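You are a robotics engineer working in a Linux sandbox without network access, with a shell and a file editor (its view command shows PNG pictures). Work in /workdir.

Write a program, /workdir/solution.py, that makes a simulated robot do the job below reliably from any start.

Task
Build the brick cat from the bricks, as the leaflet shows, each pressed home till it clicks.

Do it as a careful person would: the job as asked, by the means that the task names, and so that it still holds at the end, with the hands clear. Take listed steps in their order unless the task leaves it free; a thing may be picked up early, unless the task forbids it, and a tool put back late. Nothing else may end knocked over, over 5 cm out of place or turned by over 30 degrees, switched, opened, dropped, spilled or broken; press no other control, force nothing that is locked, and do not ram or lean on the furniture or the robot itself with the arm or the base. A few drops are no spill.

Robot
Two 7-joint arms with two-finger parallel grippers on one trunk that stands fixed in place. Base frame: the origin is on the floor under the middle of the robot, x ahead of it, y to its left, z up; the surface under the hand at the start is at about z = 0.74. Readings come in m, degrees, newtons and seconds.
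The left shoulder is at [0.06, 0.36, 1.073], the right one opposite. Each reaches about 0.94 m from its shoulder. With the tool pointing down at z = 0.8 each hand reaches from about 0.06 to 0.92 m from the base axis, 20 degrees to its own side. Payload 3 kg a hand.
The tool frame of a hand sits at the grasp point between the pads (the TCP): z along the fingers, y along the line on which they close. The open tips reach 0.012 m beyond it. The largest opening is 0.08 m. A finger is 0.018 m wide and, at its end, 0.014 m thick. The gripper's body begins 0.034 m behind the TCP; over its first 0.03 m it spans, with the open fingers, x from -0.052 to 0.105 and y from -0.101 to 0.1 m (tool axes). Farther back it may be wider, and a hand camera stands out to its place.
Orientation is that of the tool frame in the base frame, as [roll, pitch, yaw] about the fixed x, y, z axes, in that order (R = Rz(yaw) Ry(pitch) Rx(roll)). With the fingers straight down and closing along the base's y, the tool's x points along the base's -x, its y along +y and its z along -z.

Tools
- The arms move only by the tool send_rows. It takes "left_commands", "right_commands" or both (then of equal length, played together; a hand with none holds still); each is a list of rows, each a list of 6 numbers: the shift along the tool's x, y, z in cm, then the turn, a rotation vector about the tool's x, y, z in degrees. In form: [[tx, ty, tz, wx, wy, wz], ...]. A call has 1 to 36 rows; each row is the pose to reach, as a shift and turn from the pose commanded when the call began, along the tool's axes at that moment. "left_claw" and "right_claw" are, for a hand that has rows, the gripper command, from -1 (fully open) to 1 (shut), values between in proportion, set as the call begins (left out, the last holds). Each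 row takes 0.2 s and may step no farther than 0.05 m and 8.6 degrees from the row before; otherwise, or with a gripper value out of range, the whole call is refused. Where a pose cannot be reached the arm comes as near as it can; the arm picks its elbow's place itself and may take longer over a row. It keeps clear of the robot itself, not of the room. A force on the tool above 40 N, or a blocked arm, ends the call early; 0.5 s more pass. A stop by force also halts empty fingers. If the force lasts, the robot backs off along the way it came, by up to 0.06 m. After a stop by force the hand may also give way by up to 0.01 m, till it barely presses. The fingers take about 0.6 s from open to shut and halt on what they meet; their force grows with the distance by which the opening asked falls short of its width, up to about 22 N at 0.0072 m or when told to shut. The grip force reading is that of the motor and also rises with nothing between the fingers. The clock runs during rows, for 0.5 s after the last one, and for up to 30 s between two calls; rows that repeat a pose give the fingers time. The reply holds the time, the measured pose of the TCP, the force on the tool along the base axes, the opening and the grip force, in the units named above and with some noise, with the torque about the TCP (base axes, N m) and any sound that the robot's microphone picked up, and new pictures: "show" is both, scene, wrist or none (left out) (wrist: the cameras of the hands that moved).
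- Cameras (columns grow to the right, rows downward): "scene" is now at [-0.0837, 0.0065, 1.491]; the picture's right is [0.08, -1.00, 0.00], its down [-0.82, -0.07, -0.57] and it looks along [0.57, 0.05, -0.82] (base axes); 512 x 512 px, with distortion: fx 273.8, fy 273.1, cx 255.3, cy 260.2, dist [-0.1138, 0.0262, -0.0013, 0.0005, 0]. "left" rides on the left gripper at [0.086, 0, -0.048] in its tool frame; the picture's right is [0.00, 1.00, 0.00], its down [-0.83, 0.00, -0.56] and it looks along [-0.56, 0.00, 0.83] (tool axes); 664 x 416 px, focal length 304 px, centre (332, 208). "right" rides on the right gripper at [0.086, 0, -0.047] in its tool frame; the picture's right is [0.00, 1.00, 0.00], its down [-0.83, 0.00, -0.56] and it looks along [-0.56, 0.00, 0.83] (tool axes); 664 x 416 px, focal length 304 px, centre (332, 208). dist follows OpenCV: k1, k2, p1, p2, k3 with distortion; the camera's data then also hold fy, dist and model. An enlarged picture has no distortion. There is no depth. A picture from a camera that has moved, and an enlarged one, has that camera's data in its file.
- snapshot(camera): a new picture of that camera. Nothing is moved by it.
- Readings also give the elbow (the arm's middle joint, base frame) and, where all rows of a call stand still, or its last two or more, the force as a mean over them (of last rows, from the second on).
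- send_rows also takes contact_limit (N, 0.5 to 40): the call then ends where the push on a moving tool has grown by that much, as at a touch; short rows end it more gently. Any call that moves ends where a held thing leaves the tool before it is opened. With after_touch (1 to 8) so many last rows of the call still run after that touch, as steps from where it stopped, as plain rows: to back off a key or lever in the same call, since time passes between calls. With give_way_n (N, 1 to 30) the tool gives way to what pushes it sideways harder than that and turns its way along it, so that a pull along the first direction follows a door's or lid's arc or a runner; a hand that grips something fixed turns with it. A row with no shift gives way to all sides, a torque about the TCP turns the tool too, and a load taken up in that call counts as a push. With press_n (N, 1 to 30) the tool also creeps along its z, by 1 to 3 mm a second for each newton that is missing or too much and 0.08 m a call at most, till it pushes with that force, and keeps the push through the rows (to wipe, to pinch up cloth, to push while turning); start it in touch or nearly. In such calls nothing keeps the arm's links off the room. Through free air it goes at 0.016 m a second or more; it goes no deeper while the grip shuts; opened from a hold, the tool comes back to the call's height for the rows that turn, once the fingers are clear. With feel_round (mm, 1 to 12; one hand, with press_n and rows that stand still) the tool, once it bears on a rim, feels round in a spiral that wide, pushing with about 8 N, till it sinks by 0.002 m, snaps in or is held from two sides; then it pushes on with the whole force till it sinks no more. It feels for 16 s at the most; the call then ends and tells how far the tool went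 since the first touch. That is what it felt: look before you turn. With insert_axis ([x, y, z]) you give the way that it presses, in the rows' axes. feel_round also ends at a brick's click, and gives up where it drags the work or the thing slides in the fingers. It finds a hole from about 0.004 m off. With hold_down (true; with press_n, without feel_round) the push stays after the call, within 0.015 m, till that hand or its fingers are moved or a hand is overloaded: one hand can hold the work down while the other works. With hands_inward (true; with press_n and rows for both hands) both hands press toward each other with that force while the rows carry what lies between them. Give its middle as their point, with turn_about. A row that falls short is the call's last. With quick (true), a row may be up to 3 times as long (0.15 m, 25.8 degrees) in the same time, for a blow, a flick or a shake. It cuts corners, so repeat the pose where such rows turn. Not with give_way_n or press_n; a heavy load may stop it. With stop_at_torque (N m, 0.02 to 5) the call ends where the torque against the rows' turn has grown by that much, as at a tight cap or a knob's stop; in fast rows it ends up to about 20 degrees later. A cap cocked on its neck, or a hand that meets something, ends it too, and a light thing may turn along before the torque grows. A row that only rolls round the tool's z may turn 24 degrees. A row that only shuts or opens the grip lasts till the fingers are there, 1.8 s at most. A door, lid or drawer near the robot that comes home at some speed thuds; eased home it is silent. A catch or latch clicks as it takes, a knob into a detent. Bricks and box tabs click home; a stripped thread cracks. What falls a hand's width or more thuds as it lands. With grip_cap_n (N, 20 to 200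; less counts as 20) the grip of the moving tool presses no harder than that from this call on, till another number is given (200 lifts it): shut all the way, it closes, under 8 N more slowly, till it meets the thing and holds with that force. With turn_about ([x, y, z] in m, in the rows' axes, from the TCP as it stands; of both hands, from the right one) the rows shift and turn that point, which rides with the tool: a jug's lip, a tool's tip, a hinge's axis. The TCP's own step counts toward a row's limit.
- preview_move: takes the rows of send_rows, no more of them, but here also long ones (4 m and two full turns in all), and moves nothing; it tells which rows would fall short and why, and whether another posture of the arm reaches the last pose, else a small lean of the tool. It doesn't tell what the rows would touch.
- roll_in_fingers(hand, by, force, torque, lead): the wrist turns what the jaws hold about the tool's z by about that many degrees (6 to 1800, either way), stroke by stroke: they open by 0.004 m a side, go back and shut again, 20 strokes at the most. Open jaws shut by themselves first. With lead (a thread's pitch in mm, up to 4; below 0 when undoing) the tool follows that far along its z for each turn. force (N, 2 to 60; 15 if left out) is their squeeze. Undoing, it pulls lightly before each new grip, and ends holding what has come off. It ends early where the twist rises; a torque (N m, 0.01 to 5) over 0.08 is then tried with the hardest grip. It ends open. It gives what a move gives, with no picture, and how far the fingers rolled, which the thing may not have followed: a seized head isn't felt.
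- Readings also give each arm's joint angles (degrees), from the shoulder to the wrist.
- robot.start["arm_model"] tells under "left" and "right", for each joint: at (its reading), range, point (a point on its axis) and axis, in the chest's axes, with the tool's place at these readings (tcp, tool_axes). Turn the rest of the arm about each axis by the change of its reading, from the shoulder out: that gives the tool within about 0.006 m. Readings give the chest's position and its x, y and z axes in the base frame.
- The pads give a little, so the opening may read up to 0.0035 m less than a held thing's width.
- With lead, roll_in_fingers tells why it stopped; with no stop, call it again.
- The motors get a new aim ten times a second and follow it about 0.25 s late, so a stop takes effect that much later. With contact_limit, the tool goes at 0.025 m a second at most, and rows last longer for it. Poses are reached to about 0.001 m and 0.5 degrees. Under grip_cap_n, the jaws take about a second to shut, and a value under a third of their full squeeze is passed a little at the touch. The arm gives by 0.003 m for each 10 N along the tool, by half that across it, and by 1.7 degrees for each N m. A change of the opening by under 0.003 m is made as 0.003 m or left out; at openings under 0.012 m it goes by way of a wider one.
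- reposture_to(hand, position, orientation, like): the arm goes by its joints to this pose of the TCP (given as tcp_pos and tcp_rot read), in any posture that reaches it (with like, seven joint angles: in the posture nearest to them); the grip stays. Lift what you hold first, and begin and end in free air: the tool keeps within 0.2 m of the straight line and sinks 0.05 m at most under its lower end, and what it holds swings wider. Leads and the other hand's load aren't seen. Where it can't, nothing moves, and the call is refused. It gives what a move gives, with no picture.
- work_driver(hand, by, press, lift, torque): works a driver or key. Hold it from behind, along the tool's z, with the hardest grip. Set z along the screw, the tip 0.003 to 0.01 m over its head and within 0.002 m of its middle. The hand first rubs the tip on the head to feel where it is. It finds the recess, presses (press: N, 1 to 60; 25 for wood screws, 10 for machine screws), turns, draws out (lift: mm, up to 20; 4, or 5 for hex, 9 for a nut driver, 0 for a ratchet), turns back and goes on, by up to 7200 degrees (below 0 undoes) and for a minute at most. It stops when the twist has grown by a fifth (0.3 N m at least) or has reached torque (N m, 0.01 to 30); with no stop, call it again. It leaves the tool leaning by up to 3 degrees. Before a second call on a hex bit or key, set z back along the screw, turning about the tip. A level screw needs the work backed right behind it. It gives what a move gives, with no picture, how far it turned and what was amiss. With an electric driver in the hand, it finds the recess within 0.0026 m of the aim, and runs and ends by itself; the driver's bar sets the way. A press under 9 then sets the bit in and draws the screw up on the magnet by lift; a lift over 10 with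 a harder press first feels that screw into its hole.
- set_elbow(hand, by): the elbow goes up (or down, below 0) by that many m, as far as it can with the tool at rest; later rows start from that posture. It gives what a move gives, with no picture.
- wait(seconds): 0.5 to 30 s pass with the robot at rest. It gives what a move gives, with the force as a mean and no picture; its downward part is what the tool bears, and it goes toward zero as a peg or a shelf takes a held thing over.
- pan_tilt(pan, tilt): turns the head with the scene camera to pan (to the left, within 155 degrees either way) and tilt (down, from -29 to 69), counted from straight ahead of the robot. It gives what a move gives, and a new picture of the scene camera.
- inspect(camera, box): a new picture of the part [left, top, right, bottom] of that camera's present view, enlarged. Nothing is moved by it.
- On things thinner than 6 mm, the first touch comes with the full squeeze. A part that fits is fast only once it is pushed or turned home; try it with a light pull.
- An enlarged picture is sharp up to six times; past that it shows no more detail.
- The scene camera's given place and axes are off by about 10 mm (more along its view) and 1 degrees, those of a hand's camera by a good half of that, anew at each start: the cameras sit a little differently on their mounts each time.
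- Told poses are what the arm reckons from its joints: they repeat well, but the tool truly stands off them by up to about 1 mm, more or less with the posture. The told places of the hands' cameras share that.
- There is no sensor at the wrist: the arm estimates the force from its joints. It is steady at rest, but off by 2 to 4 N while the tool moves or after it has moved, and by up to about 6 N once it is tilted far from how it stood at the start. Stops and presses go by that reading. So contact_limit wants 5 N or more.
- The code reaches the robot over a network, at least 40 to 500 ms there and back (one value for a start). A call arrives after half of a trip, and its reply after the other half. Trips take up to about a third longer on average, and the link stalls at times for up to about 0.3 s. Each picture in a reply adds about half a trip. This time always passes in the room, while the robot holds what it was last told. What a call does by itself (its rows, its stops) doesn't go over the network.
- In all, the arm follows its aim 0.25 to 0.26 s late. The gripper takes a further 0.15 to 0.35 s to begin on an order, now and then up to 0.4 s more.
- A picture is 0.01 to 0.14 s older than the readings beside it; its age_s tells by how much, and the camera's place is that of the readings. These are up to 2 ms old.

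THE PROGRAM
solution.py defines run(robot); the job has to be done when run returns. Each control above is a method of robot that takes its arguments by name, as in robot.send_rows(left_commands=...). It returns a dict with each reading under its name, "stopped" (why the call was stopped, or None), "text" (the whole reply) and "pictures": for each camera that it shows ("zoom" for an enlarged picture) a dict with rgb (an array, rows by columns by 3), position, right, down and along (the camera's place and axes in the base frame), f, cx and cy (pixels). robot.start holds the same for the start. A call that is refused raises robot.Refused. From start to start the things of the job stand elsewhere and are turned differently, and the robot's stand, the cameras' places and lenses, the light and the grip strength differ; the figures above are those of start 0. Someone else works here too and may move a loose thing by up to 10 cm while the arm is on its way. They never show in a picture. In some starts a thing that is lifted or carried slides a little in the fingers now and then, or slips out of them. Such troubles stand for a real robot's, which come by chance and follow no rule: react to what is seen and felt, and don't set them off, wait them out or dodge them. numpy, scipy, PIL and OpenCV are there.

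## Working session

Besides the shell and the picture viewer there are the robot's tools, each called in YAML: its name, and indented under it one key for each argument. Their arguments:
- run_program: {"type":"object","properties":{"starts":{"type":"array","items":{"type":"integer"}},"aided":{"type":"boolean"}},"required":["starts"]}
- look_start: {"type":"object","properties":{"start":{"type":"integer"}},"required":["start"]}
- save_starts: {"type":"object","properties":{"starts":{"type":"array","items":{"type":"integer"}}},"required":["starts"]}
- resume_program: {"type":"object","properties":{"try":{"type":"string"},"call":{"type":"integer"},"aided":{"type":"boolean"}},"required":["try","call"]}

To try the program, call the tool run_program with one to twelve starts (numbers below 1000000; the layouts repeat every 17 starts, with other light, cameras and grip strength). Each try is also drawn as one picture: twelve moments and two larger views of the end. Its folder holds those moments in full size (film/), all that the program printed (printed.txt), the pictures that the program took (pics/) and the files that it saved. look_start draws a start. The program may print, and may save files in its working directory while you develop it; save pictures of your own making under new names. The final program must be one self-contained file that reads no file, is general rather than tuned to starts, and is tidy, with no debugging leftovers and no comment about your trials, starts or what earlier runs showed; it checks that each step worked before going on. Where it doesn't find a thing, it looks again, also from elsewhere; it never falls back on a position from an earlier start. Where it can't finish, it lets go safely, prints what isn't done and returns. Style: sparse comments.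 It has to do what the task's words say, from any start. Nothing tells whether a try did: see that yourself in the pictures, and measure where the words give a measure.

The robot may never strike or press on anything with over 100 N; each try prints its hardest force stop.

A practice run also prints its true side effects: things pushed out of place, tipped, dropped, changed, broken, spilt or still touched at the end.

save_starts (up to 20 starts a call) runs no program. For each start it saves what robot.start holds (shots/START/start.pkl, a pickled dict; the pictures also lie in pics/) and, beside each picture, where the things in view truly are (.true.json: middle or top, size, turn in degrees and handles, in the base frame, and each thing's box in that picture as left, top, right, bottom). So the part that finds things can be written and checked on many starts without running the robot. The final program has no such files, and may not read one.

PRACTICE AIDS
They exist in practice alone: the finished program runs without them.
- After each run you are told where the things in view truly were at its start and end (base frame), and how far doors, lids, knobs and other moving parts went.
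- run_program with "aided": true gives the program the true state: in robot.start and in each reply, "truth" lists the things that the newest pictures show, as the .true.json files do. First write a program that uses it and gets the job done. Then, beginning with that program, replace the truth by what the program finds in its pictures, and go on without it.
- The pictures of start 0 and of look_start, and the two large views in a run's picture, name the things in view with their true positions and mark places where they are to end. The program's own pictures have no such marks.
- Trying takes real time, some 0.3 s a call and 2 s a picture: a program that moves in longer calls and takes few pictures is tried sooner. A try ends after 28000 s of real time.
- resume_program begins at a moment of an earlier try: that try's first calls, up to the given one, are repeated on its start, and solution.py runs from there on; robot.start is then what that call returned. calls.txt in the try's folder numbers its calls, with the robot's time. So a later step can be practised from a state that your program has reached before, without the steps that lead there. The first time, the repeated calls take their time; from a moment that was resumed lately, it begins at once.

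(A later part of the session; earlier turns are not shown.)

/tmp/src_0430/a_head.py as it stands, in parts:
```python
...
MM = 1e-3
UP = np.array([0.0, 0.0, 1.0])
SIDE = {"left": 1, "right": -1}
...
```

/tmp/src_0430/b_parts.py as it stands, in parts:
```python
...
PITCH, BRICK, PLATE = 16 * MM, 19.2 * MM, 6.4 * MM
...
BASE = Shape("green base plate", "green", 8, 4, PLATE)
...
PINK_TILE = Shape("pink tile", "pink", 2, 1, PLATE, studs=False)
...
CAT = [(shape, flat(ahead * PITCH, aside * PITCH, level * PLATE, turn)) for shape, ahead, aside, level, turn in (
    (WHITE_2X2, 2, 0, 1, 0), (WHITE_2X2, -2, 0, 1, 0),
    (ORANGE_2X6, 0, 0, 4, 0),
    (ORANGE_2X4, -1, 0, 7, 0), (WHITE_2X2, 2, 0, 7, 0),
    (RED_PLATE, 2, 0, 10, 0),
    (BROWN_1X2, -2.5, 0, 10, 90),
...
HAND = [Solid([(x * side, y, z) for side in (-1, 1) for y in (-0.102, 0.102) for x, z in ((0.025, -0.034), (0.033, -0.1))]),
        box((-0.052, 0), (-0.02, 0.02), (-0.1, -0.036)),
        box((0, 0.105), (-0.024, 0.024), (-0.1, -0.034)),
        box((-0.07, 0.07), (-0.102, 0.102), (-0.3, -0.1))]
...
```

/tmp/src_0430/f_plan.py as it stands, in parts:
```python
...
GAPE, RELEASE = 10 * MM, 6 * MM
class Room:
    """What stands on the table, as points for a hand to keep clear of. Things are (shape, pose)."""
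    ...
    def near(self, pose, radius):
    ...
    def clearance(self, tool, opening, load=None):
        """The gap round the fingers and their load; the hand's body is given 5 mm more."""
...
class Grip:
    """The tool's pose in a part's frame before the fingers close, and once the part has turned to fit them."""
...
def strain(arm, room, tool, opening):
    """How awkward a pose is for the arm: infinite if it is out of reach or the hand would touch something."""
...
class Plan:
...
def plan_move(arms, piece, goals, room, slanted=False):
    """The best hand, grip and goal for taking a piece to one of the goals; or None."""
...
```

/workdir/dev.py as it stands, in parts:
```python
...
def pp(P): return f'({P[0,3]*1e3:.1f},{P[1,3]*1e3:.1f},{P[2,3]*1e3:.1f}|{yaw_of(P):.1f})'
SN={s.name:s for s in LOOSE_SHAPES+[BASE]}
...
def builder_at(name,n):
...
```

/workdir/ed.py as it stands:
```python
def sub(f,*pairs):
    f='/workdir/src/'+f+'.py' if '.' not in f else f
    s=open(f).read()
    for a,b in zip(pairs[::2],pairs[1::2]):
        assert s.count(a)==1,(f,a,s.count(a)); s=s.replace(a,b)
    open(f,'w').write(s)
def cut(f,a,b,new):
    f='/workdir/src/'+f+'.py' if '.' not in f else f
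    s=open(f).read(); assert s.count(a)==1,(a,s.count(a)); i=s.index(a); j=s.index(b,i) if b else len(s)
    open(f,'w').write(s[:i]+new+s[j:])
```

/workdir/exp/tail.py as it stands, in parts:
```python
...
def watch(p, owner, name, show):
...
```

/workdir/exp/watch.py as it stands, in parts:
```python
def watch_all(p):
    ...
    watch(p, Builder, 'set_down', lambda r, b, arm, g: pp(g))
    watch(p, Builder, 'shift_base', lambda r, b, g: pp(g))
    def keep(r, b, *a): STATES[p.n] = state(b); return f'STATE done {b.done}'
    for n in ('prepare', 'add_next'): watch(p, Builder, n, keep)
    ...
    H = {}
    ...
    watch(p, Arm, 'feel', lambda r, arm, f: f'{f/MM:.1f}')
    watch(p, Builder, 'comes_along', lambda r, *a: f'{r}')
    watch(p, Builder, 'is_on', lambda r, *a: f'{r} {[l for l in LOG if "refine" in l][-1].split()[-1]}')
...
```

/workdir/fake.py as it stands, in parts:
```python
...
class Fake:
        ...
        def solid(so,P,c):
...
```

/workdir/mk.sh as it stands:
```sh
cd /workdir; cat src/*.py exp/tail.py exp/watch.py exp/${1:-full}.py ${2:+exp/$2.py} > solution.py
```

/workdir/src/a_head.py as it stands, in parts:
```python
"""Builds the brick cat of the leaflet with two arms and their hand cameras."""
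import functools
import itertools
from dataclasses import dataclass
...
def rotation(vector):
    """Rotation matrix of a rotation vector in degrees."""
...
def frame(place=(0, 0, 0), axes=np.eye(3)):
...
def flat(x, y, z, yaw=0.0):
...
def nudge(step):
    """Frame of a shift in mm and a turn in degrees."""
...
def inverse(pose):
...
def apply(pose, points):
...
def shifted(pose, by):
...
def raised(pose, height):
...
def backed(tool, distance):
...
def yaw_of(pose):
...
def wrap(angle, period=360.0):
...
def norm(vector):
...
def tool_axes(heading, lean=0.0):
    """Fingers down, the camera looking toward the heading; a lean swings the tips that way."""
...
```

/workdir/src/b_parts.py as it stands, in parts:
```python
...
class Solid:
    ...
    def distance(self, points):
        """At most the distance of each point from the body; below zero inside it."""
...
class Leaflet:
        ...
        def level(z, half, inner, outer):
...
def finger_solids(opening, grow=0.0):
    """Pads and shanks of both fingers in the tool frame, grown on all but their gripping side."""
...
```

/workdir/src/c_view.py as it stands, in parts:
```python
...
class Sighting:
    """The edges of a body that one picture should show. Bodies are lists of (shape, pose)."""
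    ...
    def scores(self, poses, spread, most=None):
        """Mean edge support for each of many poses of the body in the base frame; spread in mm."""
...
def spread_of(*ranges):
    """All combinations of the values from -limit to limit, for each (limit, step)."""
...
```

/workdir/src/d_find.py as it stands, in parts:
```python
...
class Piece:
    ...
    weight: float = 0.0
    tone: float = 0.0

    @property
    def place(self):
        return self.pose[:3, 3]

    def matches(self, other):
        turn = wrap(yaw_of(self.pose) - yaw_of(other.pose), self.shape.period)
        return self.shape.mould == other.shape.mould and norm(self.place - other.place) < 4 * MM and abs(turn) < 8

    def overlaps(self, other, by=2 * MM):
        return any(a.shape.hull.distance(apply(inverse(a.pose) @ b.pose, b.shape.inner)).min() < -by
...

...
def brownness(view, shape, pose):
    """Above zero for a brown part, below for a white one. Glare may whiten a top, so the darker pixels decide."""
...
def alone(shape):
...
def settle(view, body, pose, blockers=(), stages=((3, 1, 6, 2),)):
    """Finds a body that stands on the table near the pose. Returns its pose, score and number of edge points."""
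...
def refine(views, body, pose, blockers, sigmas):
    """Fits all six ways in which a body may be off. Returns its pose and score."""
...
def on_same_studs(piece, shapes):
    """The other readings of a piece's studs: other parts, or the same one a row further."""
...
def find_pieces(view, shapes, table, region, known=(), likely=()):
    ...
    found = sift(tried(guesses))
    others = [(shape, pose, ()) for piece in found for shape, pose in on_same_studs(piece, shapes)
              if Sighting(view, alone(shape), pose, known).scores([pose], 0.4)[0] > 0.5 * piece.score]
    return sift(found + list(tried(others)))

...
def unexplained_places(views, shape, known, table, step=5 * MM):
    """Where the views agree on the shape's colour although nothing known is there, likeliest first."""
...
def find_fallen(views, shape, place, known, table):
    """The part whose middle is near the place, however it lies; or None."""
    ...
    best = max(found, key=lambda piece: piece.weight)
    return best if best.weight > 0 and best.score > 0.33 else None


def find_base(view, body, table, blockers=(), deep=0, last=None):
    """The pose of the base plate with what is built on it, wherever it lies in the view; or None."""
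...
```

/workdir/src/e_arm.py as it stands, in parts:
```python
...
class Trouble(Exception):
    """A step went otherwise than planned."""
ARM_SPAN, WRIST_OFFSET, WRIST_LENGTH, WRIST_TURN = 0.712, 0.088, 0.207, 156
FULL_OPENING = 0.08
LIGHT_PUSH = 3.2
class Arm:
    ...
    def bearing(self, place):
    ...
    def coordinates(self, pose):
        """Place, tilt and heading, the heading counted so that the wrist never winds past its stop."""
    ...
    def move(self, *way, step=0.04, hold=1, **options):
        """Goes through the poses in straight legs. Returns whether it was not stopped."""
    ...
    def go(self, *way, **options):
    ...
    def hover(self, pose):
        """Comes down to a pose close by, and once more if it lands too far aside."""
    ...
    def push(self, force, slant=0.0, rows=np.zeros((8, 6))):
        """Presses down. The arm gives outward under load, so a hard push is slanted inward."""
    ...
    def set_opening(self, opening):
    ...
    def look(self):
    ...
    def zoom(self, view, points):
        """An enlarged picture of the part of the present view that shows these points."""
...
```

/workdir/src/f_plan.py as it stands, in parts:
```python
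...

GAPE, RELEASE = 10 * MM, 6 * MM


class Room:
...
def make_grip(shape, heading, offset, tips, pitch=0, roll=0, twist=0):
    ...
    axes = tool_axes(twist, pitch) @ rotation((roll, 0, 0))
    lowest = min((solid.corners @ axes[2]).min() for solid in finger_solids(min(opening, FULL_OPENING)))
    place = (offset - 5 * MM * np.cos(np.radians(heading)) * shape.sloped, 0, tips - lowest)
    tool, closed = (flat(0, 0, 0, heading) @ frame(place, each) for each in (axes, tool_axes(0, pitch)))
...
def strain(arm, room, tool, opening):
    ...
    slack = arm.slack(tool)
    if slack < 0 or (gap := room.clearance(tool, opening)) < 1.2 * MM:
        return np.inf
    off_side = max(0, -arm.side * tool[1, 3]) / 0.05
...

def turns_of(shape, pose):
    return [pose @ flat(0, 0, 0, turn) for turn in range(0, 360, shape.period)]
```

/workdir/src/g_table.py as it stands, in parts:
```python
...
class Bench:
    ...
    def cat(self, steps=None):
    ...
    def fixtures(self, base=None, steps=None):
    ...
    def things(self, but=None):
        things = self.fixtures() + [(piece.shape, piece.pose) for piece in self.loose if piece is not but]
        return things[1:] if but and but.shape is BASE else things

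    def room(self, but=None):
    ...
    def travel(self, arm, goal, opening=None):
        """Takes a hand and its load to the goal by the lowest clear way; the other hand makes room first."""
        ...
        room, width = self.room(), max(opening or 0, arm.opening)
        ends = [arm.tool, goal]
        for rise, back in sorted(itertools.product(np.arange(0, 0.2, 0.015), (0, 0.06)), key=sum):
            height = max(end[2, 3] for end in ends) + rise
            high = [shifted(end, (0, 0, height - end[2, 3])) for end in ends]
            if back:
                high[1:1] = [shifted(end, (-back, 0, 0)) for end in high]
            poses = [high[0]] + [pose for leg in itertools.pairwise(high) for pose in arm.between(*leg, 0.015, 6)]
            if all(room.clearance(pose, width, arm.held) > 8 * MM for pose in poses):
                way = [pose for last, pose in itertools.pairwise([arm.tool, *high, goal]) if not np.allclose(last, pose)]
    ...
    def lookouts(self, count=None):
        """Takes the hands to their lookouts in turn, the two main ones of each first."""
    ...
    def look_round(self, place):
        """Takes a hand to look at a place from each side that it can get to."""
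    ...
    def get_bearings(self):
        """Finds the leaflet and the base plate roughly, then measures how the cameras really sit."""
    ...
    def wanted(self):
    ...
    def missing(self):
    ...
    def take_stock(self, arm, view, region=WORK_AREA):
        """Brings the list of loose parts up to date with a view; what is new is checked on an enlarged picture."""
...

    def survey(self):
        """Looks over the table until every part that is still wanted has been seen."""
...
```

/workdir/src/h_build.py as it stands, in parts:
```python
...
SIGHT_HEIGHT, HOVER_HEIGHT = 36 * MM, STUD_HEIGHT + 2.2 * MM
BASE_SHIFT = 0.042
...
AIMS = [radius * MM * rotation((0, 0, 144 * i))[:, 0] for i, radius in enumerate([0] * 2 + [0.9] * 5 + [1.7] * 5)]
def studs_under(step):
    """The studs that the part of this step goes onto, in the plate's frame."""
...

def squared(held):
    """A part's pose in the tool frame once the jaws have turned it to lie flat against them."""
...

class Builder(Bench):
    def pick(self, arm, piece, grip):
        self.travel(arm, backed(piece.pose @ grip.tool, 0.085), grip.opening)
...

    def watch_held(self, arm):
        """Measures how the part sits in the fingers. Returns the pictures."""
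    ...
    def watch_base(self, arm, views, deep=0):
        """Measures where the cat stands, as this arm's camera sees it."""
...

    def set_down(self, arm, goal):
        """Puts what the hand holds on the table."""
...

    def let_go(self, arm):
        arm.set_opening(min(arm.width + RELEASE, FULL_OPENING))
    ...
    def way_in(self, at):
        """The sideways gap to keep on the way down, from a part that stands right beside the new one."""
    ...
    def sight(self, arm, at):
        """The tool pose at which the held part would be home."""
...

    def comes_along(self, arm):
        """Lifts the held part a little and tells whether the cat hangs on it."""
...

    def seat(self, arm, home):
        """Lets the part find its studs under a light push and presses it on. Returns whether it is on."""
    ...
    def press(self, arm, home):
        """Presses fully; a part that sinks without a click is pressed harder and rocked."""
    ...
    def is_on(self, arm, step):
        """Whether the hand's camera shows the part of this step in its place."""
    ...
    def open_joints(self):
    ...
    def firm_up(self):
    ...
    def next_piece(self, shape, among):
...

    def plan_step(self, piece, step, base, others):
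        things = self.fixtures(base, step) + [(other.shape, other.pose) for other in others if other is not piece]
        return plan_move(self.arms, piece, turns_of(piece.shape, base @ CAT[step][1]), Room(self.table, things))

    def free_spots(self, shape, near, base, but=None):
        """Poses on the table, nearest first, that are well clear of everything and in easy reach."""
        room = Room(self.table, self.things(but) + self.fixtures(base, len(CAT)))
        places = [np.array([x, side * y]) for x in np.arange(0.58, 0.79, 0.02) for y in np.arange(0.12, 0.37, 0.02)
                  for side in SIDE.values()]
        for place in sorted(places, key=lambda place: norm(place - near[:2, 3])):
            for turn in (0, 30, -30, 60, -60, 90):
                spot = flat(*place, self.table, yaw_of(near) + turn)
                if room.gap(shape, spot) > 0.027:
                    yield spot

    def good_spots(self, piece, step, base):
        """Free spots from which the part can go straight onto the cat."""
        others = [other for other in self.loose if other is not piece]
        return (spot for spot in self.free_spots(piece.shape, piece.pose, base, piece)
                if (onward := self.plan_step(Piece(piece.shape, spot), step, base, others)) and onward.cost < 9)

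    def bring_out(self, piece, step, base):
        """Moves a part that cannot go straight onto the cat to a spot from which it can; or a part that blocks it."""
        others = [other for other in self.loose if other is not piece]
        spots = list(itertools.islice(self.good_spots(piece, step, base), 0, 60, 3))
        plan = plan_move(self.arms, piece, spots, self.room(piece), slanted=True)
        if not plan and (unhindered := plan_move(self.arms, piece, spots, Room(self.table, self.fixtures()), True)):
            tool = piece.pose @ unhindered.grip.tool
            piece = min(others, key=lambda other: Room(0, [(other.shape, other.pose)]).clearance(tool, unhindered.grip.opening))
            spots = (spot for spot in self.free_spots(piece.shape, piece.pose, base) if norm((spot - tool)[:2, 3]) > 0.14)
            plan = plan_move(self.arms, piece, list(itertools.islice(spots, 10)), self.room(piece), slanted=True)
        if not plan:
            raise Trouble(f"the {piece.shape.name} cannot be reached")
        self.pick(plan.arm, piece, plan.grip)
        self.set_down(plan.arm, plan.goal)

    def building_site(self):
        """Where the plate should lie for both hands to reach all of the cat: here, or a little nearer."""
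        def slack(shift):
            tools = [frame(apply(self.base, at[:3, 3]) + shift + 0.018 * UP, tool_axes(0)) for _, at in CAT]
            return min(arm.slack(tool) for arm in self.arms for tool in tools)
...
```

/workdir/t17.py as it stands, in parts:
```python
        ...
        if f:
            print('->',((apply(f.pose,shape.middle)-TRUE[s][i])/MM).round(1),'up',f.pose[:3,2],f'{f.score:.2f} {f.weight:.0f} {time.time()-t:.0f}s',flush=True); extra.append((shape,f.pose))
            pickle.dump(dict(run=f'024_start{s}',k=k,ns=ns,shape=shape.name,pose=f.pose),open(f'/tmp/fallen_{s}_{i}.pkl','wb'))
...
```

```bash
cd /workdir; cat > /tmp/p8.py <<'E'
from ed import *
# pieces
sub('d_find', "    tone: float = 0.0\n", "    tone: float = 0.0\n    slot: int | None = None\n",
'''    def matches(self, other):
        turn = wrap(yaw_of(self.pose) - yaw_of(other.pose), self.shape.period)
        return self.shape.mould == other.shape.mould and norm(self.place - other.place) < 4 * MM and abs(turn) < 8
''', '''    @property
    def upright(self):
        return self.pose[2, 2] > 0.995

    def matches(self, other):
        gap = inverse(self.pose) @ other.pose
        return self.shape.mould == other.shape.mould and norm(gap[:3, 3]) < 4 * MM and gap[2, 2] > 0.98 and \\
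            abs(wrap(yaw_of(gap), self.shape.period)) < 8
''', '''    others = [(shape, pose, ()) for piece in found for shape, pose in on_same_studs(piece, shapes)
              if Sighting(view, alone(shape), pose, known).scores([pose], 0.4)[0] > 0.5 * piece.score]
''', '''    others = [(shape, pose, ()) for piece in found if piece.upright for shape, pose in on_same_studs(piece, shapes)
              if Sighting(view, alone(shape), pose, known).scores([pose], 0.4)[0] > 0.5 * piece.score]
    others += [(PINK_TILE, piece.pose @ nudge((0, 0, PLATE / MM, 180, 0, 0)), ()) for piece in found if piece.shape is PINK_TILE]
''', '''    return best if best.weight > 0 and best.score > 0.33 else None
''', '''    if best.upright:
        best.pose = flat(*best.place[:2], best.place[2] if best.place[2] > table + 3 * MM else table, yaw_of(best.pose))
    best.tone = sum(brownness(view, shape, best.pose) for view in views)
    return best if best.weight > 0 and best.score > 0.33 else None
''')
# planning
sub('f_plan', '''    if slack < 0 or (gap := room.clearance(tool, opening)) < 1.2 * MM:
''', '''    outward = tool[:3, 2] @ rotation((0, 0, arm.bearing(tool[:3, 3])))[:, 0]
    wrist = tool[2, 3] - WRIST_LENGTH * tool[2, 2] - WRIST_OFFSET * outward - room.table
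    if slack < 0 or wrist < 0.1 or (gap := room.clearance(tool, opening)) < 1.2 * MM:
''', "def turns_of(shape, pose):", '''def depth(solids, axes):
    """How far below its origin a body reaches when it is turned to these axes."""
    return -min((solid.corners @ axes[2]).min() for solid in solids)


def squared(shape, held):
    """A part's pose in the tool frame once the jaws have centred it and turned it to lie flat against them."""
    across = held[:3, np.abs(held[1, :3]).argmax()]
    axes = Rotation.align_vectors([(0, np.sign(across[1]), 0)], [across])[0].as_matrix() @ held[:3, :3]
    return frame(apply(held, shape.middle) * (1, 0, 1) - axes @ shape.middle, axes)


def odd_grips(piece, table):
    """The ways to take a fallen part, across any of its axes that lies about level."""
    shape, middle = piece.shape, apply(piece.pose, piece.shape.middle)
    for axis, width in enumerate(np.r_[shape.size[:2], shape.top]):
        across, through = piece.pose[:3, axis], (width / 2 - MM) * np.eye(3)[axis]
        opening = np.ptp(shape.hull.corners @ piece.pose[:2, :3].T @ across[:2]) / norm(across[:2] + 1e-9) + 1.4 * GAPE
        if abs(across[2]) > 0.45 or opening > FULL_OPENING:
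            continue
        faces = shape.middle + MM * np.insert(spread_of((48, 2), (48, 2)), axis, 0, axis=1)
        body = shape.hull if axis == 2 else shape.solid
        faces = apply(piece.pose, faces[np.maximum(body.distance(faces + through), body.distance(faces - through)) < 0])
        heading = np.degrees(np.arctan2(across[1], across[0]))
        for turn, lean, along, rise in itertools.product((90, -90), LEANS[2:], range(-24, 25, 6), range(0, 25, 4)):
            axes = tool_axes(heading + turn, lean)
            place = middle + MM * along * rotation((0, 0, heading + turn))[:, 0]
            place[2] = max(place[2], table + MM + depth(finger_solids(opening), axes)) + rise * MM
            tool = frame(place, axes)
            pad = (np.abs(apply(inverse(tool), faces)[:, ::2] - (0, 2.5 * MM)) < 9 * MM).all(axis=1).sum()
            if pad >= 7:
                cost = 40 / pad + abs(along) / 8 + abs(lean) / 40 + 6 * abs(across[2]) + 3 * (axis == 2)
                yield Grip(*[inverse(piece.pose) @ tool] * 2, width, opening, cost)


def best_release(load):
    """The lean and height of the tool from which its load best comes to rest upright, and how poor that is."""
    def release(lean):
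        tool = tool_axes(0, lean)
        axes = tool @ load.pose[:3, :3]
        touch = depth([load.shape.hull], axes) - tool[2] @ load.place
        height = max(touch, depth(HAND, tool) + 8 * MM, depth(finger_solids(FULL_OPENING), tool) + MM)
        odds = (axes[2] / np.r_[load.shape.size[:2], load.shape.top]) ** 4
        turns_left = odds @ (1.25, 1, 2 * (axes[2, 2] < 0)) / odds.sum()
        return 20 * turns_left - 3 * axes[2, 2] + (height - touch) / (8 * MM) + abs(lean) / 40, lean, height

    return min(map(release, LEANS))


def plan_release(arm, load, places, room, start):
    """The tool pose at which to let go of a load that is not upright, or None."""
    _, lean, height = best_release(load)
    for place in places:
        tools = [frame((*place, room.table + height), tool_axes(heading, lean)) for heading in range(0, 360, 30)]
        costs = [strain(arm, room, tool, FULL_OPENING) + norm((arm.coordinates(tool) - arm.coordinates(start))[3:]) / 100
                 for tool in tools]
        if min(costs) < 4:
            return tools[np.argmin(costs)]


def plan_turn(arms, piece, places, room):
    """The best hand, grip and final pose for bringing a fallen part into the open and toward upright; or None."""
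    options = []
    for grip in odd_grips(piece, room.table):
        load = Piece(piece.shape, squared(piece.shape, inverse(grip.tool)))
        options.append((grip.cost + best_release(load)[0], grip, load))
    best = Plan(np.inf, None, None, None)
    for (least, grip, load), arm in itertools.product(sorted(options, key=lambda option: option[0]), arms):
        pick = piece.pose @ grip.tool
        if least < best.cost and (cost := least + strain(arm, room, pick, grip.opening)) < best.cost:
            if room.clearance(backed(pick, 0.04), grip.opening) > 2 * MM:
                if (tool := plan_release(arm, load, places, room, pick)) is not None:
                    best = Plan(cost, arm, grip, tool)
    return best if best.arm else None


def turns_of(shape, pose):''', "GAPE, RELEASE = 10 * MM, 6 * MM\n", "GAPE, RELEASE = 10 * MM, 6 * MM\nLEANS = (-60, -52, -44, -34, -22, -10, 0, 10, 16, 21)\n",
"    lowest = min((solid.corners @ axes[2]).min() for solid in finger_solids(min(opening, FULL_OPENING)))\n", "    below = depth(finger_solids(min(opening, FULL_OPENING)), axes)\n", "0, tips - lowest)", "0, tips + below)")
cut('h_build', "def squared(held):", "class Builder(", "")
# bench
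sub('g_table', '''        things = self.fixtures() + [(piece.shape, piece.pose) for piece in self.loose if piece is not but]
        return things[1:] if but and but.shape is BASE else things
''', '''        fixtures = [thing for slot, thing in enumerate(self.fixtures()) if not but or slot != but.slot]
        return fixtures + [(piece.shape, piece.pose) for piece in self.loose if piece is not but]
''', '''            height = max(end[2, 3] for end in ends) + rise
            high = [shifted(end, (0, 0, height - end[2, 3])) for end in ends]
''', '''            height = min(max(end[2, 3] for end in ends), self.table + 0.2) + rise
            high = [raised(end, max(0, height - end[2, 3])) for end in ends]
''', "            if all(room.clearance(pose, width, arm.held) > 8 * MM for pose in poses):",
"            if all(arm.slack(pose) > least and room.clearance(pose, width, arm.held) > 8 * MM for pose in poses):",
"        ends = [arm.tool, goal]\n", "        ends = [arm.tool, goal]\n        least = min(0, *map(arm.slack, ends)) - 3 * MM\n")
cut('g_table', "    def survey(self):", None, '''    def find_dropped(self, views):
        """Looks closely at what has the colour of a missing part, which may lie any way up or on the cat."""
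        for shape in self.missing():
            for place in unexplained_places(views, shape, self.things(), self.table):
                around = place + (0.5 * norm(shape.size) + 0.025) * spread_of(*[(1, 1)] * 3) / 1.4
                close = [arm.zoom(view, around) for arm, view in self.look_round(place)]
                if piece := find_fallen(close, shape, place, self.things(), self.table):
                    self.loose.append(piece)
                    break

    def survey(self):
        """Looks over the table until every part that is still wanted has been seen, first where one was lost."""
        views = []
        for arm in self.arms:
            if arm.lost_at is not None:
                place, arm.lost_at = np.r_[arm.lost_at[:2], self.table + 0.02], None
                views += [view for _, view in self.look_round(place)]
                self.find_dropped(views)
        if self.missing():
            for arm, view in itertools.chain(self.lookouts(), self.look_round(self.base[:3, 3])):
                views.append(view)
                self.take_stock(arm, view)
                if not self.missing():
                    return
            self.find_dropped(views)
''')
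# builder
cut('h_build', "    def pick(self", "    def watch_held(", '''    def pick(self, arm, piece, grip, lift=0.02):
        """Takes a loose part, or the cat by one of its parts."""
        shape = piece.shape
        self.travel(arm, backed(piece.pose @ grip.tool, 0.085), grip.opening)
        if piece.slot is not None:
            piece.pose = self.watch_base(arm, [arm.look()]) @ self.cat()[piece.slot][1]
        else:
            self.take_stock(arm, arm.look(), [(middle - 0.1, middle + 0.1) for middle in piece.place[:2]])
            if piece not in self.loose or piece.shape is not shape:
                raise Trouble(f"the {shape.name} is no longer where it was")
        arm.go(backed(piece.pose @ grip.tool, 0.031))
        pose, score, _ = settle(arm.look(), alone(shape), piece.pose, self.things(piece))
        if score < 0.27 or norm((pose - piece.pose)[:3, 3]) > 2.5 * MM:
            raise Trouble(f"the {shape.name} has moved")
        piece.pose, tool = pose, pose @ grip.tool
        if self.room(piece).clearance(tool, grip.opening) < 0.3 * MM:
            raise Trouble(f"there is no room for the fingers at the {shape.name}")
        if tool[2, 3] - depth(finger_solids(grip.opening), tool[:3, :3]) < self.table + 2.5 * MM:
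            arm.go(raised(tool, 4 * MM), step=0.005, contact_limit=8)
            if not arm.move(raised(tool, -4.5 * MM), step=0.8 * MM, contact_limit=5):
                tool[2, 3] = max(arm.tool[2, 3] + 0.8 * MM, tool[2, 3] - 3 * MM)
            arm.go(raised(tool, 2 * MM), tool, step=MM)
        else:
            arm.go(tool, step=0.005, contact_limit=8)
        arm.set_opening(0)
        if not grip.width - 5.5 * MM < arm.opening < grip.opening - 7 * MM:
            arm.set_opening(grip.opening)
            raise Trouble(f"the fingers did not close well on the {shape.name}")
        arm.taken = squared(shape, inverse(arm.tool) @ piece.pose @ grip.tool @ inverse(grip.closed))
        arm.held, arm.width = Piece(shape, arm.taken, tone=piece.tone, slot=piece.slot), max(grip.width, arm.opening)
        self.loose = [other for other in self.loose if other is not piece]
        arm.go(raised(arm.tool, lift), step=0.01)

''')
cut('h_build', "    def set_down(self", "    def let_go(", '''    def set_down(self, arm, tool):
        """Lowers what the hand holds to the table and lets go."""
        self.travel(arm, raised(tool, 0.035))
        if arm.move(raised(tool, 6 * MM), step=0.005, contact_limit=6):
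            arm.move(raised(tool, -3 * MM), step=MM, contact_limit=5)
        piece = Piece(arm.held.shape, tool @ arm.held.pose, tone=arm.held.tone)
        if piece.upright:
            self.loose.append(Piece(piece.shape, flat(*piece.place[:2], self.table, yaw_of(piece.pose)), tone=piece.tone))
        else:
            arm.lost_at = piece.place
        self.let_go(arm)

''')
cut('h_build', "    def comes_along(self", "    def seat(", '''    def caught(self, arm, home):
        """Lifts the held part a little. If the cat hangs on it, it has found its studs and is pressed home."""
        touch = arm.tool
        arm.go(raised(touch, 7 * MM), step=0.003, hold=2)
        view = arm.look()
        with contextlib.suppress(Trouble):
            if self.watch_base(arm, [view], deep=9)[2, 3] - self.table < 2.5 * MM:
                return False
        arm.move(touch, step=0.002, contact_limit=6)
        self.press(arm, home)
        return True

    def attach(self, arm, at):
        """Lines the held part up over its studs and presses it home."""
        shape = arm.held.shape
        self.travel(arm, raised(self.base @ at @ inverse(arm.held.pose), SIGHT_HEIGHT))
        home = self.sight(arm, at)
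        if arm.slack(home) < -2 * MM or self.room().clearance(home, arm.width + RELEASE) < -0.5 * MM:
            raise Trouble(f"the {shape.name} cannot be set on as it is held")
        aside = shifted(home, self.way_in(at))
        arm.go(raised(aside, 0.03), hold=0)
        arm.go(raised(aside, HOVER_HEIGHT + 3 * MM), step=0.005, contact_limit=8)
        for aim in AIMS:
            arm.hover(shifted(home, aim + HOVER_HEIGHT * UP))
            if self.seat(arm, home) or self.caught(arm, home):
                return
            home = self.sight(arm, at)
        raise Trouble(f"the {shape.name} does not go onto its studs")

''')
cut('h_build', "    def plan_step(self", None, '''    def plan_step(self, piece, step, base, others):
        things = self.fixtures(base, step) + [(other.shape, other.pose) for other in others if other is not piece]
        if piece.upright:
            return plan_move(self.arms, piece, turns_of(piece.shape, base @ CAT[step][1]), Room(self.table, things))

    def free_spots(self, shape, near, base, but=None, gap=0.027):
        """Poses on the table, nearest first, that are well clear of everything and in easy reach."""
        room = Room(self.table, self.things(but) + self.fixtures(base, len(CAT)))
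        places = [np.array([x, side * y]) for x in np.arange(0.58, 0.79, 0.02) for y in np.arange(0.12, 0.37, 0.02)
                  for side in SIDE.values()]
        for place in sorted(places, key=lambda place: norm(place - near[:2, 3])):
            for turn in (0, 30, -30, 60, -60, 90):
                spot = flat(*place, self.table, yaw_of(near) + turn)
                if room.gap(shape, spot) > gap:
                    yield spot

    def good_spots(self, piece, step, base):
        """Free spots from which the part can go straight onto the cat."""
        others = [other for other in self.loose if other is not piece]
        return (spot for spot in self.free_spots(piece.shape, piece.pose, base, piece)
                if (onward := self.plan_step(Piece(piece.shape, spot), step, base, others)) and onward.cost < 9)

    def open_places(self, piece):
        """Places with room for a leaning hand, well within the table, the most open first."""
        things = self.things(piece)
        tall = Room(self.table, self.fixtures()).points[::5, :2]
        low = Room(self.table, things).points[::5, :2]
        places = [np.array([x, side * y]) for x in np.arange(0.62, 0.73, 0.025) for y in np.arange(0.1, 0.33, 0.025)
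                  for side in SIDE.values()]

        def openness(place):
            room = min(np.linalg.norm(low - place, axis=1).min(), np.linalg.norm(tall - place, axis=1).min() - 0.04, 0.11)
            return room - 0.05 * norm(place - piece.place[:2])

        return sorted(places, key=openness, reverse=True)[:30:2]

    def bring_out(self, piece, step, base):
        """Moves a part that cannot go straight onto the cat to where it can; or moves what blocks it."""
        def planned(room):
            if piece.upright:
                return plan_move(self.arms, piece, spots, room, slanted=True)
            return plan_turn(self.arms, piece, self.open_places(piece), room)

        spots = list(itertools.islice(self.good_spots(piece, step, base), 0, 60, 3)) if piece.upright else []
        others = [other for other in self.loose if other is not piece and other.upright]
        plan = planned(self.room(piece))
        if not plan and others and (unhindered := planned(Room(self.table, self.fixtures()))):
            tool = piece.pose @ unhindered.grip.tool
            piece = min(others, key=lambda other: Room(0, [(other.shape, other.pose)]).clearance(tool, unhindered.grip.opening))
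            spots = (spot for spot in self.free_spots(piece.shape, piece.pose, base) if norm((spot - tool)[:2, 3]) > 0.14)
            spots = list(itertools.islice(spots, 10))
            plan = planned(self.room(piece))
        if plan:
            self.pick(plan.arm, piece, plan.grip)
            self.set_down(plan.arm, plan.goal @ inverse(plan.arm.held.pose) if piece.upright else plan.goal)
        elif self.shift_cat(self.sites_away_from(piece)):
            self.loose.remove(piece)
            self.arms[0].lost_at = piece.place
        else:
            raise Trouble(f"the {piece.shape.name} cannot be reached")
        self.survey()

    def sites_away_from(self, piece):
        """Places for the cat that leave more room round the part and can be got to in a straight line, best first."""
        def room_left(site):
            along, aside, _ = apply(inverse(site), apply(piece.pose, piece.shape.middle))
            return min(np.hypot(max(abs(along) - 3 * PITCH, 0), aside), 0.14) - 0.2 * norm((site - self.base)[:2, 3])

        def is_clear(site):
            way = [shifted(self.base, share * (site - self.base)[:3, 3]) for share in np.linspace(0.15, 1, 7)]
            return all(room.gap(BASE, at) > min(room.gap(BASE, self.base) - MM, 5 * MM) for room in rooms for at in way)

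        rooms = [Room(self.table, [thing]) for thing in self.things()[len(self.cat()):]]
        sites = [shifted(self.base, shift) for shift in spread_of((0.09, 0.015), (0.09, 0.015), (0, 1))]
        sites = [site for site in sites if site[0, 3] > 0.59 and room_left(site) > room_left(self.base) + 8 * MM]
        return itertools.islice(filter(is_clear, sorted(sites, key=room_left, reverse=True)), 8)

    def building_site(self):
        """Where the plate should lie for both hands to reach all of the cat: here, or a little nearer."""
        def slack(shift):
            tools = [frame(apply(self.base, at[:3, 3]) + shift + 0.018 * UP, tool_axes(0)) for _, at in CAT]
            return min(arm.slack(tool) for arm in self.arms for tool in tools)

        shifts = sorted(spread_of((BASE_SHIFT, 0.007), (BASE_SHIFT, 0.007), (0, 1)), key=norm)
        if slack(shifts[0]) > (-10 if self.done else 11) * MM:
            return self.base
        return shifted(self.base, max((s for s in shifts if norm(s) <= BASE_SHIFT), key=lambda s: min(slack(s), 0.022)))

    def in_the_way(self, site):
        """The first part that has fallen over, lies out of reach, or would be cut off by the cat; with its step."""
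        left, steps = list(self.loose), []
        for step in range(self.done, len(CAT)):
            if piece := self.next_piece(CAT[step][0], left):
                steps.append((piece, step, list(left)))
                left.remove(piece)
        plate = Room(self.table, [(BASE, site)])
        for piece, step, others in sorted(steps, key=lambda entry: entry[0].upright):
            crowded = site is not self.base and plate.gap(piece.shape, piece.pose) < 8 * MM
            if crowded or not self.plan_step(piece, step, site, others):
                return piece, step

    def shift_cat(self, sites):
        """Moves the cat to the first of the sites that it can, by its plate or else by a firmly joined part."""
        slots = [0] + [step + 1 for step in range(self.done)[::-1] if len(studs_under(step)) > 2]
        for site, slot in itertools.product(sites, slots):
            shape, at = self.cat()[slot]
            handle = Piece(shape, self.base @ at, slot=slot)
            if plan := plan_move(self.arms, handle, [site @ at], self.room(handle), slanted=not self.done):
                arm = plan.arm
                self.pick(arm, handle, plan.grip, lift=3 * MM)
                arm.go(raised(site @ at @ inverse(arm.held.pose), 2 * MM), step=0.004, contact_limit=8)
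                arm.move(raised(arm.tool, -4 * MM), step=0.8 * MM, contact_limit=5)
                self.base = site
                self.let_go(arm)
                self.watch_base(arm, [arm.look()])
                return True
        return False

    def prepare(self):
        """Clears the way for all remaining steps."""
        for _ in range(12):
            site = self.building_site()
            if not (blocked := self.in_the_way(site)):
                if site is not self.base:
                    self.shift_cat([site])
                return
            self.bring_out(*blocked, site)

    def add_next(self):
        shape = CAT[self.done][0]
        if not (piece := self.next_piece(shape, self.loose)):
            raise Trouble(f"the {shape.name} is not to be seen")
        if not (plan := self.plan_step(piece, self.done, self.base, self.loose)):
            raise Trouble(f"the {shape.name} cannot be taken as it lies")
        arm, at, open_before = plan.arm, inverse(self.base) @ plan.goal, self.open_joints()
        on_its_studs = piece.matches(Piece(shape, raised(plan.goal, 2 * MM)))
        self.pick(arm, piece, plan.grip, lift=0 if on_its_studs else 0.02)
        if not (on_its_studs and self.caught(arm, self.base @ at @ inverse(arm.held.pose))):
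            self.attach(arm, at)
        arm.push(LIGHT_PUSH)
        self.let_go(arm)
        if not self.is_on(arm, self.done) and self.open_joints() >= open_before:
            arm.lost_at = arm.tool[:3, 3]
            raise Trouble(f"the {shape.name} did not stay in its place")
        self.done += 1
        if self.open_joints() > max(0, open_before):
            self.firm_up()

    def free_hands(self):
        """Lifts the hands off the work and puts whatever they still hold back on the table."""
        for arm in self.arms:
            if arm.held and arm.held.slot is not None:
                self.let_go(arm)
            if arm.tool[2, 3] < self.table + 0.17:
                arm.move(raised(arm.tool, 0.035), step=0.015)
            if arm.held:
                self.set_down(arm, self.way_down(arm))

    def way_down(self, arm):
        """The tool pose at which to put down what the hand holds."""
        piece, room = Piece(arm.held.shape, arm.tool @ arm.held.pose), self.room()
        step = self.done + self.wanted().index(piece.shape)
        spots = itertools.chain(self.good_spots(piece, step, self.base), self.free_spots(piece.shape, piece.pose, self.base))
        for spot in spots if piece.pose[2, 2] > 0.85 else ():
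            if strain(arm, room, spot @ inverse(arm.held.pose), arm.width + RELEASE) < 3:
                return spot @ inverse(arm.held.pose)
        if (tool := plan_release(arm, arm.held, self.open_places(piece), room, arm.tool)) is None:
            raise Trouble(f"there is no room to put down the {piece.shape.name}")
        return tool

    def find_cat(self):
        for _, view in self.lookouts():
            blockers = [(piece.shape, piece.pose) for piece in self.loose]
            if (pose := find_base(view, self.cat(), self.table, blockers, last=self.base)) is not None:
                pose, _ = refine([view], self.cat(), pose, blockers, (2, 2, 0.5, 0.02, 0.02, 2))
                self.base = flat(*pose[:2, 3], self.table, yaw_of(pose))
                return
        raise Trouble("the cat is not to be seen")

    def work(self):
        if not self.calibrated:
            self.get_bearings()
        else:
            self.free_hands()
            self.find_cat()
        self.survey()
        self.prepare()
        while self.done < len(CAT):
            self.add_next()

    def park(self):
        for arm in self.arms:
            self.travel(arm, arm.home)


def run(robot):
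    builder = Builder(robot)
    setbacks = []
    while setbacks.count(builder.done) < 8:
        try:
            builder.work()
            break
        except (Trouble, robot.Refused) as trouble:
            print(f"Step {builder.done + 1}: {trouble}.")
            setbacks.append(builder.done)
    try:
        builder.free_hands()
        builder.park()
    except (Trouble, robot.Refused) as trouble:
        print(f"While clearing the hands: {trouble}.")
    if builder.done < len(CAT):
        print("Not done: still to be put on are " + ", ".join(shape.name for shape in builder.wanted()) + ".")
    else:
        print("The cat is built.")
''')
sub('a_head', "import functools\n", "import contextlib\nimport functools\n")
sub('exp/watch.py', "    watch(p, Builder, 'shift_base', lambda r, b, g: pp(g))\n", """    watch(p, Builder, 'shift_cat', lambda r, b, g: f'{r} {pp(b.base)}')
    watch(p, None, 'find_fallen', lambda r, v, s, pl, *a: f'{s.name} near {pl} views {len(v)} ' + (f'{apply(r.pose, s.middle)/MM} up {r.pose[:3,2]} {r.score:.2f}' if r else 'None'))
    watch(p, None, 'plan_turn', lambda r, a, q, *k: r and f'{r.arm.name} cost {r.cost:.1f} w {r.grip.width*1e3:.0f} pick {r.arm.coordinates(q.pose@r.grip.tool)[3:]} put {r.goal[:3,3]} {r.arm.coordinates(r.goal)[3:]} up {(r.goal@inverse(r.grip.tool))[2,:3]}' or 'None')
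""", "'comes_along'", "'caught'")
E
PYTHONPATH=. python /tmp/p8.py; cat > t19.py <<'E'
from dev import *
for f in sorted(glob.glob('/tmp/fallen_*_*.pkl'))[int(sys.argv[1])::2]:
    d=pickle.load(open(f,'rb')); r,b=builder_at(d['run'],d['k']); p=Piece(SN[d['shape']],d['pose']); b.loose.append(p); t=time.time()
    print(f[12:-4],d['shape'][:12],'done',b.done,'rel',(apply(inverse(b.base),apply(p.pose,p.shape.middle))/MM).round(),'up',p.pose[2,:3],end=' ')
    def plan():
        if p.upright:
            q=b.plan_step(p,b.done+b.wanted().index(p.shape),b.base,b.loose) or plan_move(b.arms,p,list(itertools.islice(b.free_spots(p.shape,p.pose,b.base,p),0,30,6)),b.room(p),True)
            return q and 'plain'
        q=plan_turn(b.arms,p,b.open_places(p),b.room(p))
        return q and f'{q.arm.name} cost {q.cost:.1f} w {q.grip.width*1e3:.0f} pick {q.arm.coordinates(p.pose@q.grip.tool)[3:].round()} put {q.goal[:3,3]} {q.arm.coordinates(q.goal)[3:].round()} up {(q.goal@inverse(q.grip.tool))[2,:3]}'
    q=plan()
    if not q:
        ok=None
        for site in b.sites_away_from(p):
            for slot in [0]+[s+1 for s in range(b.done)[::-1] if len(studs_under(s))>2]:
                sh,at=b.cat()[slot]; h=Piece(sh,b.base@at,slot=slot)
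                if plan_move(b.arms,h,[site@at],b.room(h)): ok=(slot,((site-b.base)[:2,3]/MM).round()); break
            if ok: b.base=site; break
        print('SHIFT',ok,end=' '); q=ok and plan()
    print(q,f'{time.time()-t:.0f}s',flush=True)
E
export OMP_NUM_THREADS=1 OPENBLAS_NUM_THREADS=1; (timeout 560 python t19.py 0 > /tmp/o1 2>&1 & timeout 560 python t19.py 1 > /tmp/o2 2>&1; wait); cat /tmp/o1 /tmp/o2 | sed 's/  */ /g; s/\[ /[/g; s/array//' | cut -c1-230
```

```text
0_0 red 2x2 plat done 5 rel [-15. -7. 73.] up [0.01 -0.02 1. ] plain 0s
10_0 white 2x2 br done 2 rel [101. -26. 13.] up [0.01 -0. -1. ] right cost 25.6 w 32 pick [-15. -14. -47.] put [0.62 -0.32 0.77] [45. 26. -60.] up [0. 0.96 -0.3 ] 1s
10_3 orange 2x4 b done 2 rel [-50. 63. 18.] up [-0. 1. -0.06] left cost 0.4 w 64 pick [-13. -16. -39.] put [0.65 0.27 0.77] [22. 38. -30.] up [-0. 0.48 0.88] 1s
1_1 pink tile done 7 rel [2. 71. 5.] up [0. -0. -1.] SHIFT (6, ([-75., 0.])) right cost 35.7 w 32 pick [2. -10. 14.] put [0.7 -0.25 0.78] [52. 30. -60.] up [0. 0.94 -0.34] 1s
1_3 brown sloped done 7 rel [-37. 55. 13.] up [0. -0.01 1. ] SHIFT (6, ([-75., 45.])) plain 1s
2_1 brown sloped done 10 rel [-4. -6. 93.] up [-0.36 -0.2 -0.91] left cost 28.6 w 16 pick [-21. 3. -97.] put [0.67 0.22 0.76] [22. -38. -150.] up [-0.99 -0.08 -0.05] 1s
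3_0 brown 1x2 br done 5 rel [-76. -24. 12.] up [0.11 -0.97 0.2 ] right cost 22.2 w 32 pick [-21. -5. 104.] put [0.62 -0.27 0.78] [30. 52. -30.] up [0.09 -0.65 0.76] 1s
3_2 brown sloped done 5 rel [-26. -61. 8.] up [-0.02 1. -0.02] left cost 25.9 w 23 pick [-5. -15. -17.] put [0.62 0.32 0.76] [0. -0. -30.] up [-0.29 0.96 -0.02] 1s
5_1 pink tile done 3 rel [82. 130. 4.] up [0. -0.02 1. ] plain 0s
5_3 brown 1x2 br done 3 rel [-3. 109. 8.] up [0. 1. -0.] right cost 24.6 w 23 pick [-1. -22. 177.] put [0.72 -0.27 0.76] [0. -0. 180.] up [-0.37 0.93 -0. ] 0s
7_1 orange 2x4 b done 3 rel [-82. 87. 11.] up [-0. -0.01 -1. ] SHIFT (3, ([-45., 0.])) left cost 30.4 w 64 pick [-10. -18. -29.] put [0.65 0.32 0.78] [52. 30. -60.] up [-0. 0.99 -0.16] 2s
7_3 orange 2x4 b done 3 rel [-38. 61. 17.] up [-0. 0.61 -0.79] right cost 25.2 w 64 pick [6. -8. 215.] put [0.67 -0.22 0.77] [-26. -45. 150.] up [-0. 0.98 -0.18] 1s
8_1 brown sloped done 1 rel [-84. 48. 6.] up [-0.64 0.03 -0.77] SHIFT (0, ([-90., -15.])) None 1s
0_2 brown 1x2 br done 5 rel [-44. -139. 8.] up [0. 1. 0.01] left cost 5.2 w 32 pick [-1. 10. -174.] put [0.62 0.2 0.78] [52. -30. -120.] up [0. 0.33 0.94] 0s
10_1 orange 2x3 b done 2 rel [-11. 69. 18.] up [0.02 -1. -0.04] right cost 3.9 w 48 pick [5. 9. 149.] put [0.72 -0.32 0.77] [-52. 0. 90.] up [0.01 -0.5 0.86] 2s
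1_0 brown sloped done 7 rel [-142. 150. 8.] up [-0. -1. -0.] SHIFT None None 0s
1_2 orange 2x3 b done 7 rel [67. -64. 12.] up [-0. 0. -1.] right cost 29.4 w 32 pick [3. -21. 9.] put [0.62 -0.25 0.78] [30. 52. -30.] up [0.99 0. -0.16] 1s
2_0 brown sloped done 10 rel [-1. -6. 76.] up [-0.01 -1. -0. ] left cost 27.9 w 23 pick [-10. 1. -94.] put [0.72 0.22 0.76] [0. -0. -90.] up [-0.18 -0.98 -0. ] 1s
2_2 pink tile done 10 rel [37. 21. 117.] up [0.04 -0.05 1. ] plain 0s
3_1 brown sloped done 5 rel [81. 8. 8.] up [-0.01 -1. -0.02] right cost 10.6 w 32 pick [44. 3. -86.] put [0.62 -0.25 0.76] [-21. 0. -90.] up [-0. -0.44 0.9 ] 0s
5_0 orange 2x4 b done 3 rel [-119. 117. 12.] up [0. -0.01 1. ] SHIFT None None 1s
5_2 brown sloped done 3 rel [-47. 46. 8.] up [-0. 1. 0.02] SHIFT (3, ([-90., 45.])) right cost 3.8 w 32 pick [20. -7. 72.] put [0.72 -0.17 0.77] [-45. -26. 120.] up [-0. 0.27 0.96] 1s
7_0 red 2x2 plat done 3 rel [33. -38. 10.] up [-0.38 -0. 0.93] right cost 2.3 w 32 pick [-6. -15. -20.] put [0.65 -0.32 0.76] [0. -0. -30.] up [-0.11 -0. 0.99] 1s
7_2 brown sloped done 3 rel [-212. 3. 7.] up [0.01 -1. -0.01] SHIFT None None 0s
8_0 brown sloped done 1 rel [-37. 5. 23.] up [0. -0.01 1. ] plain 1s
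```

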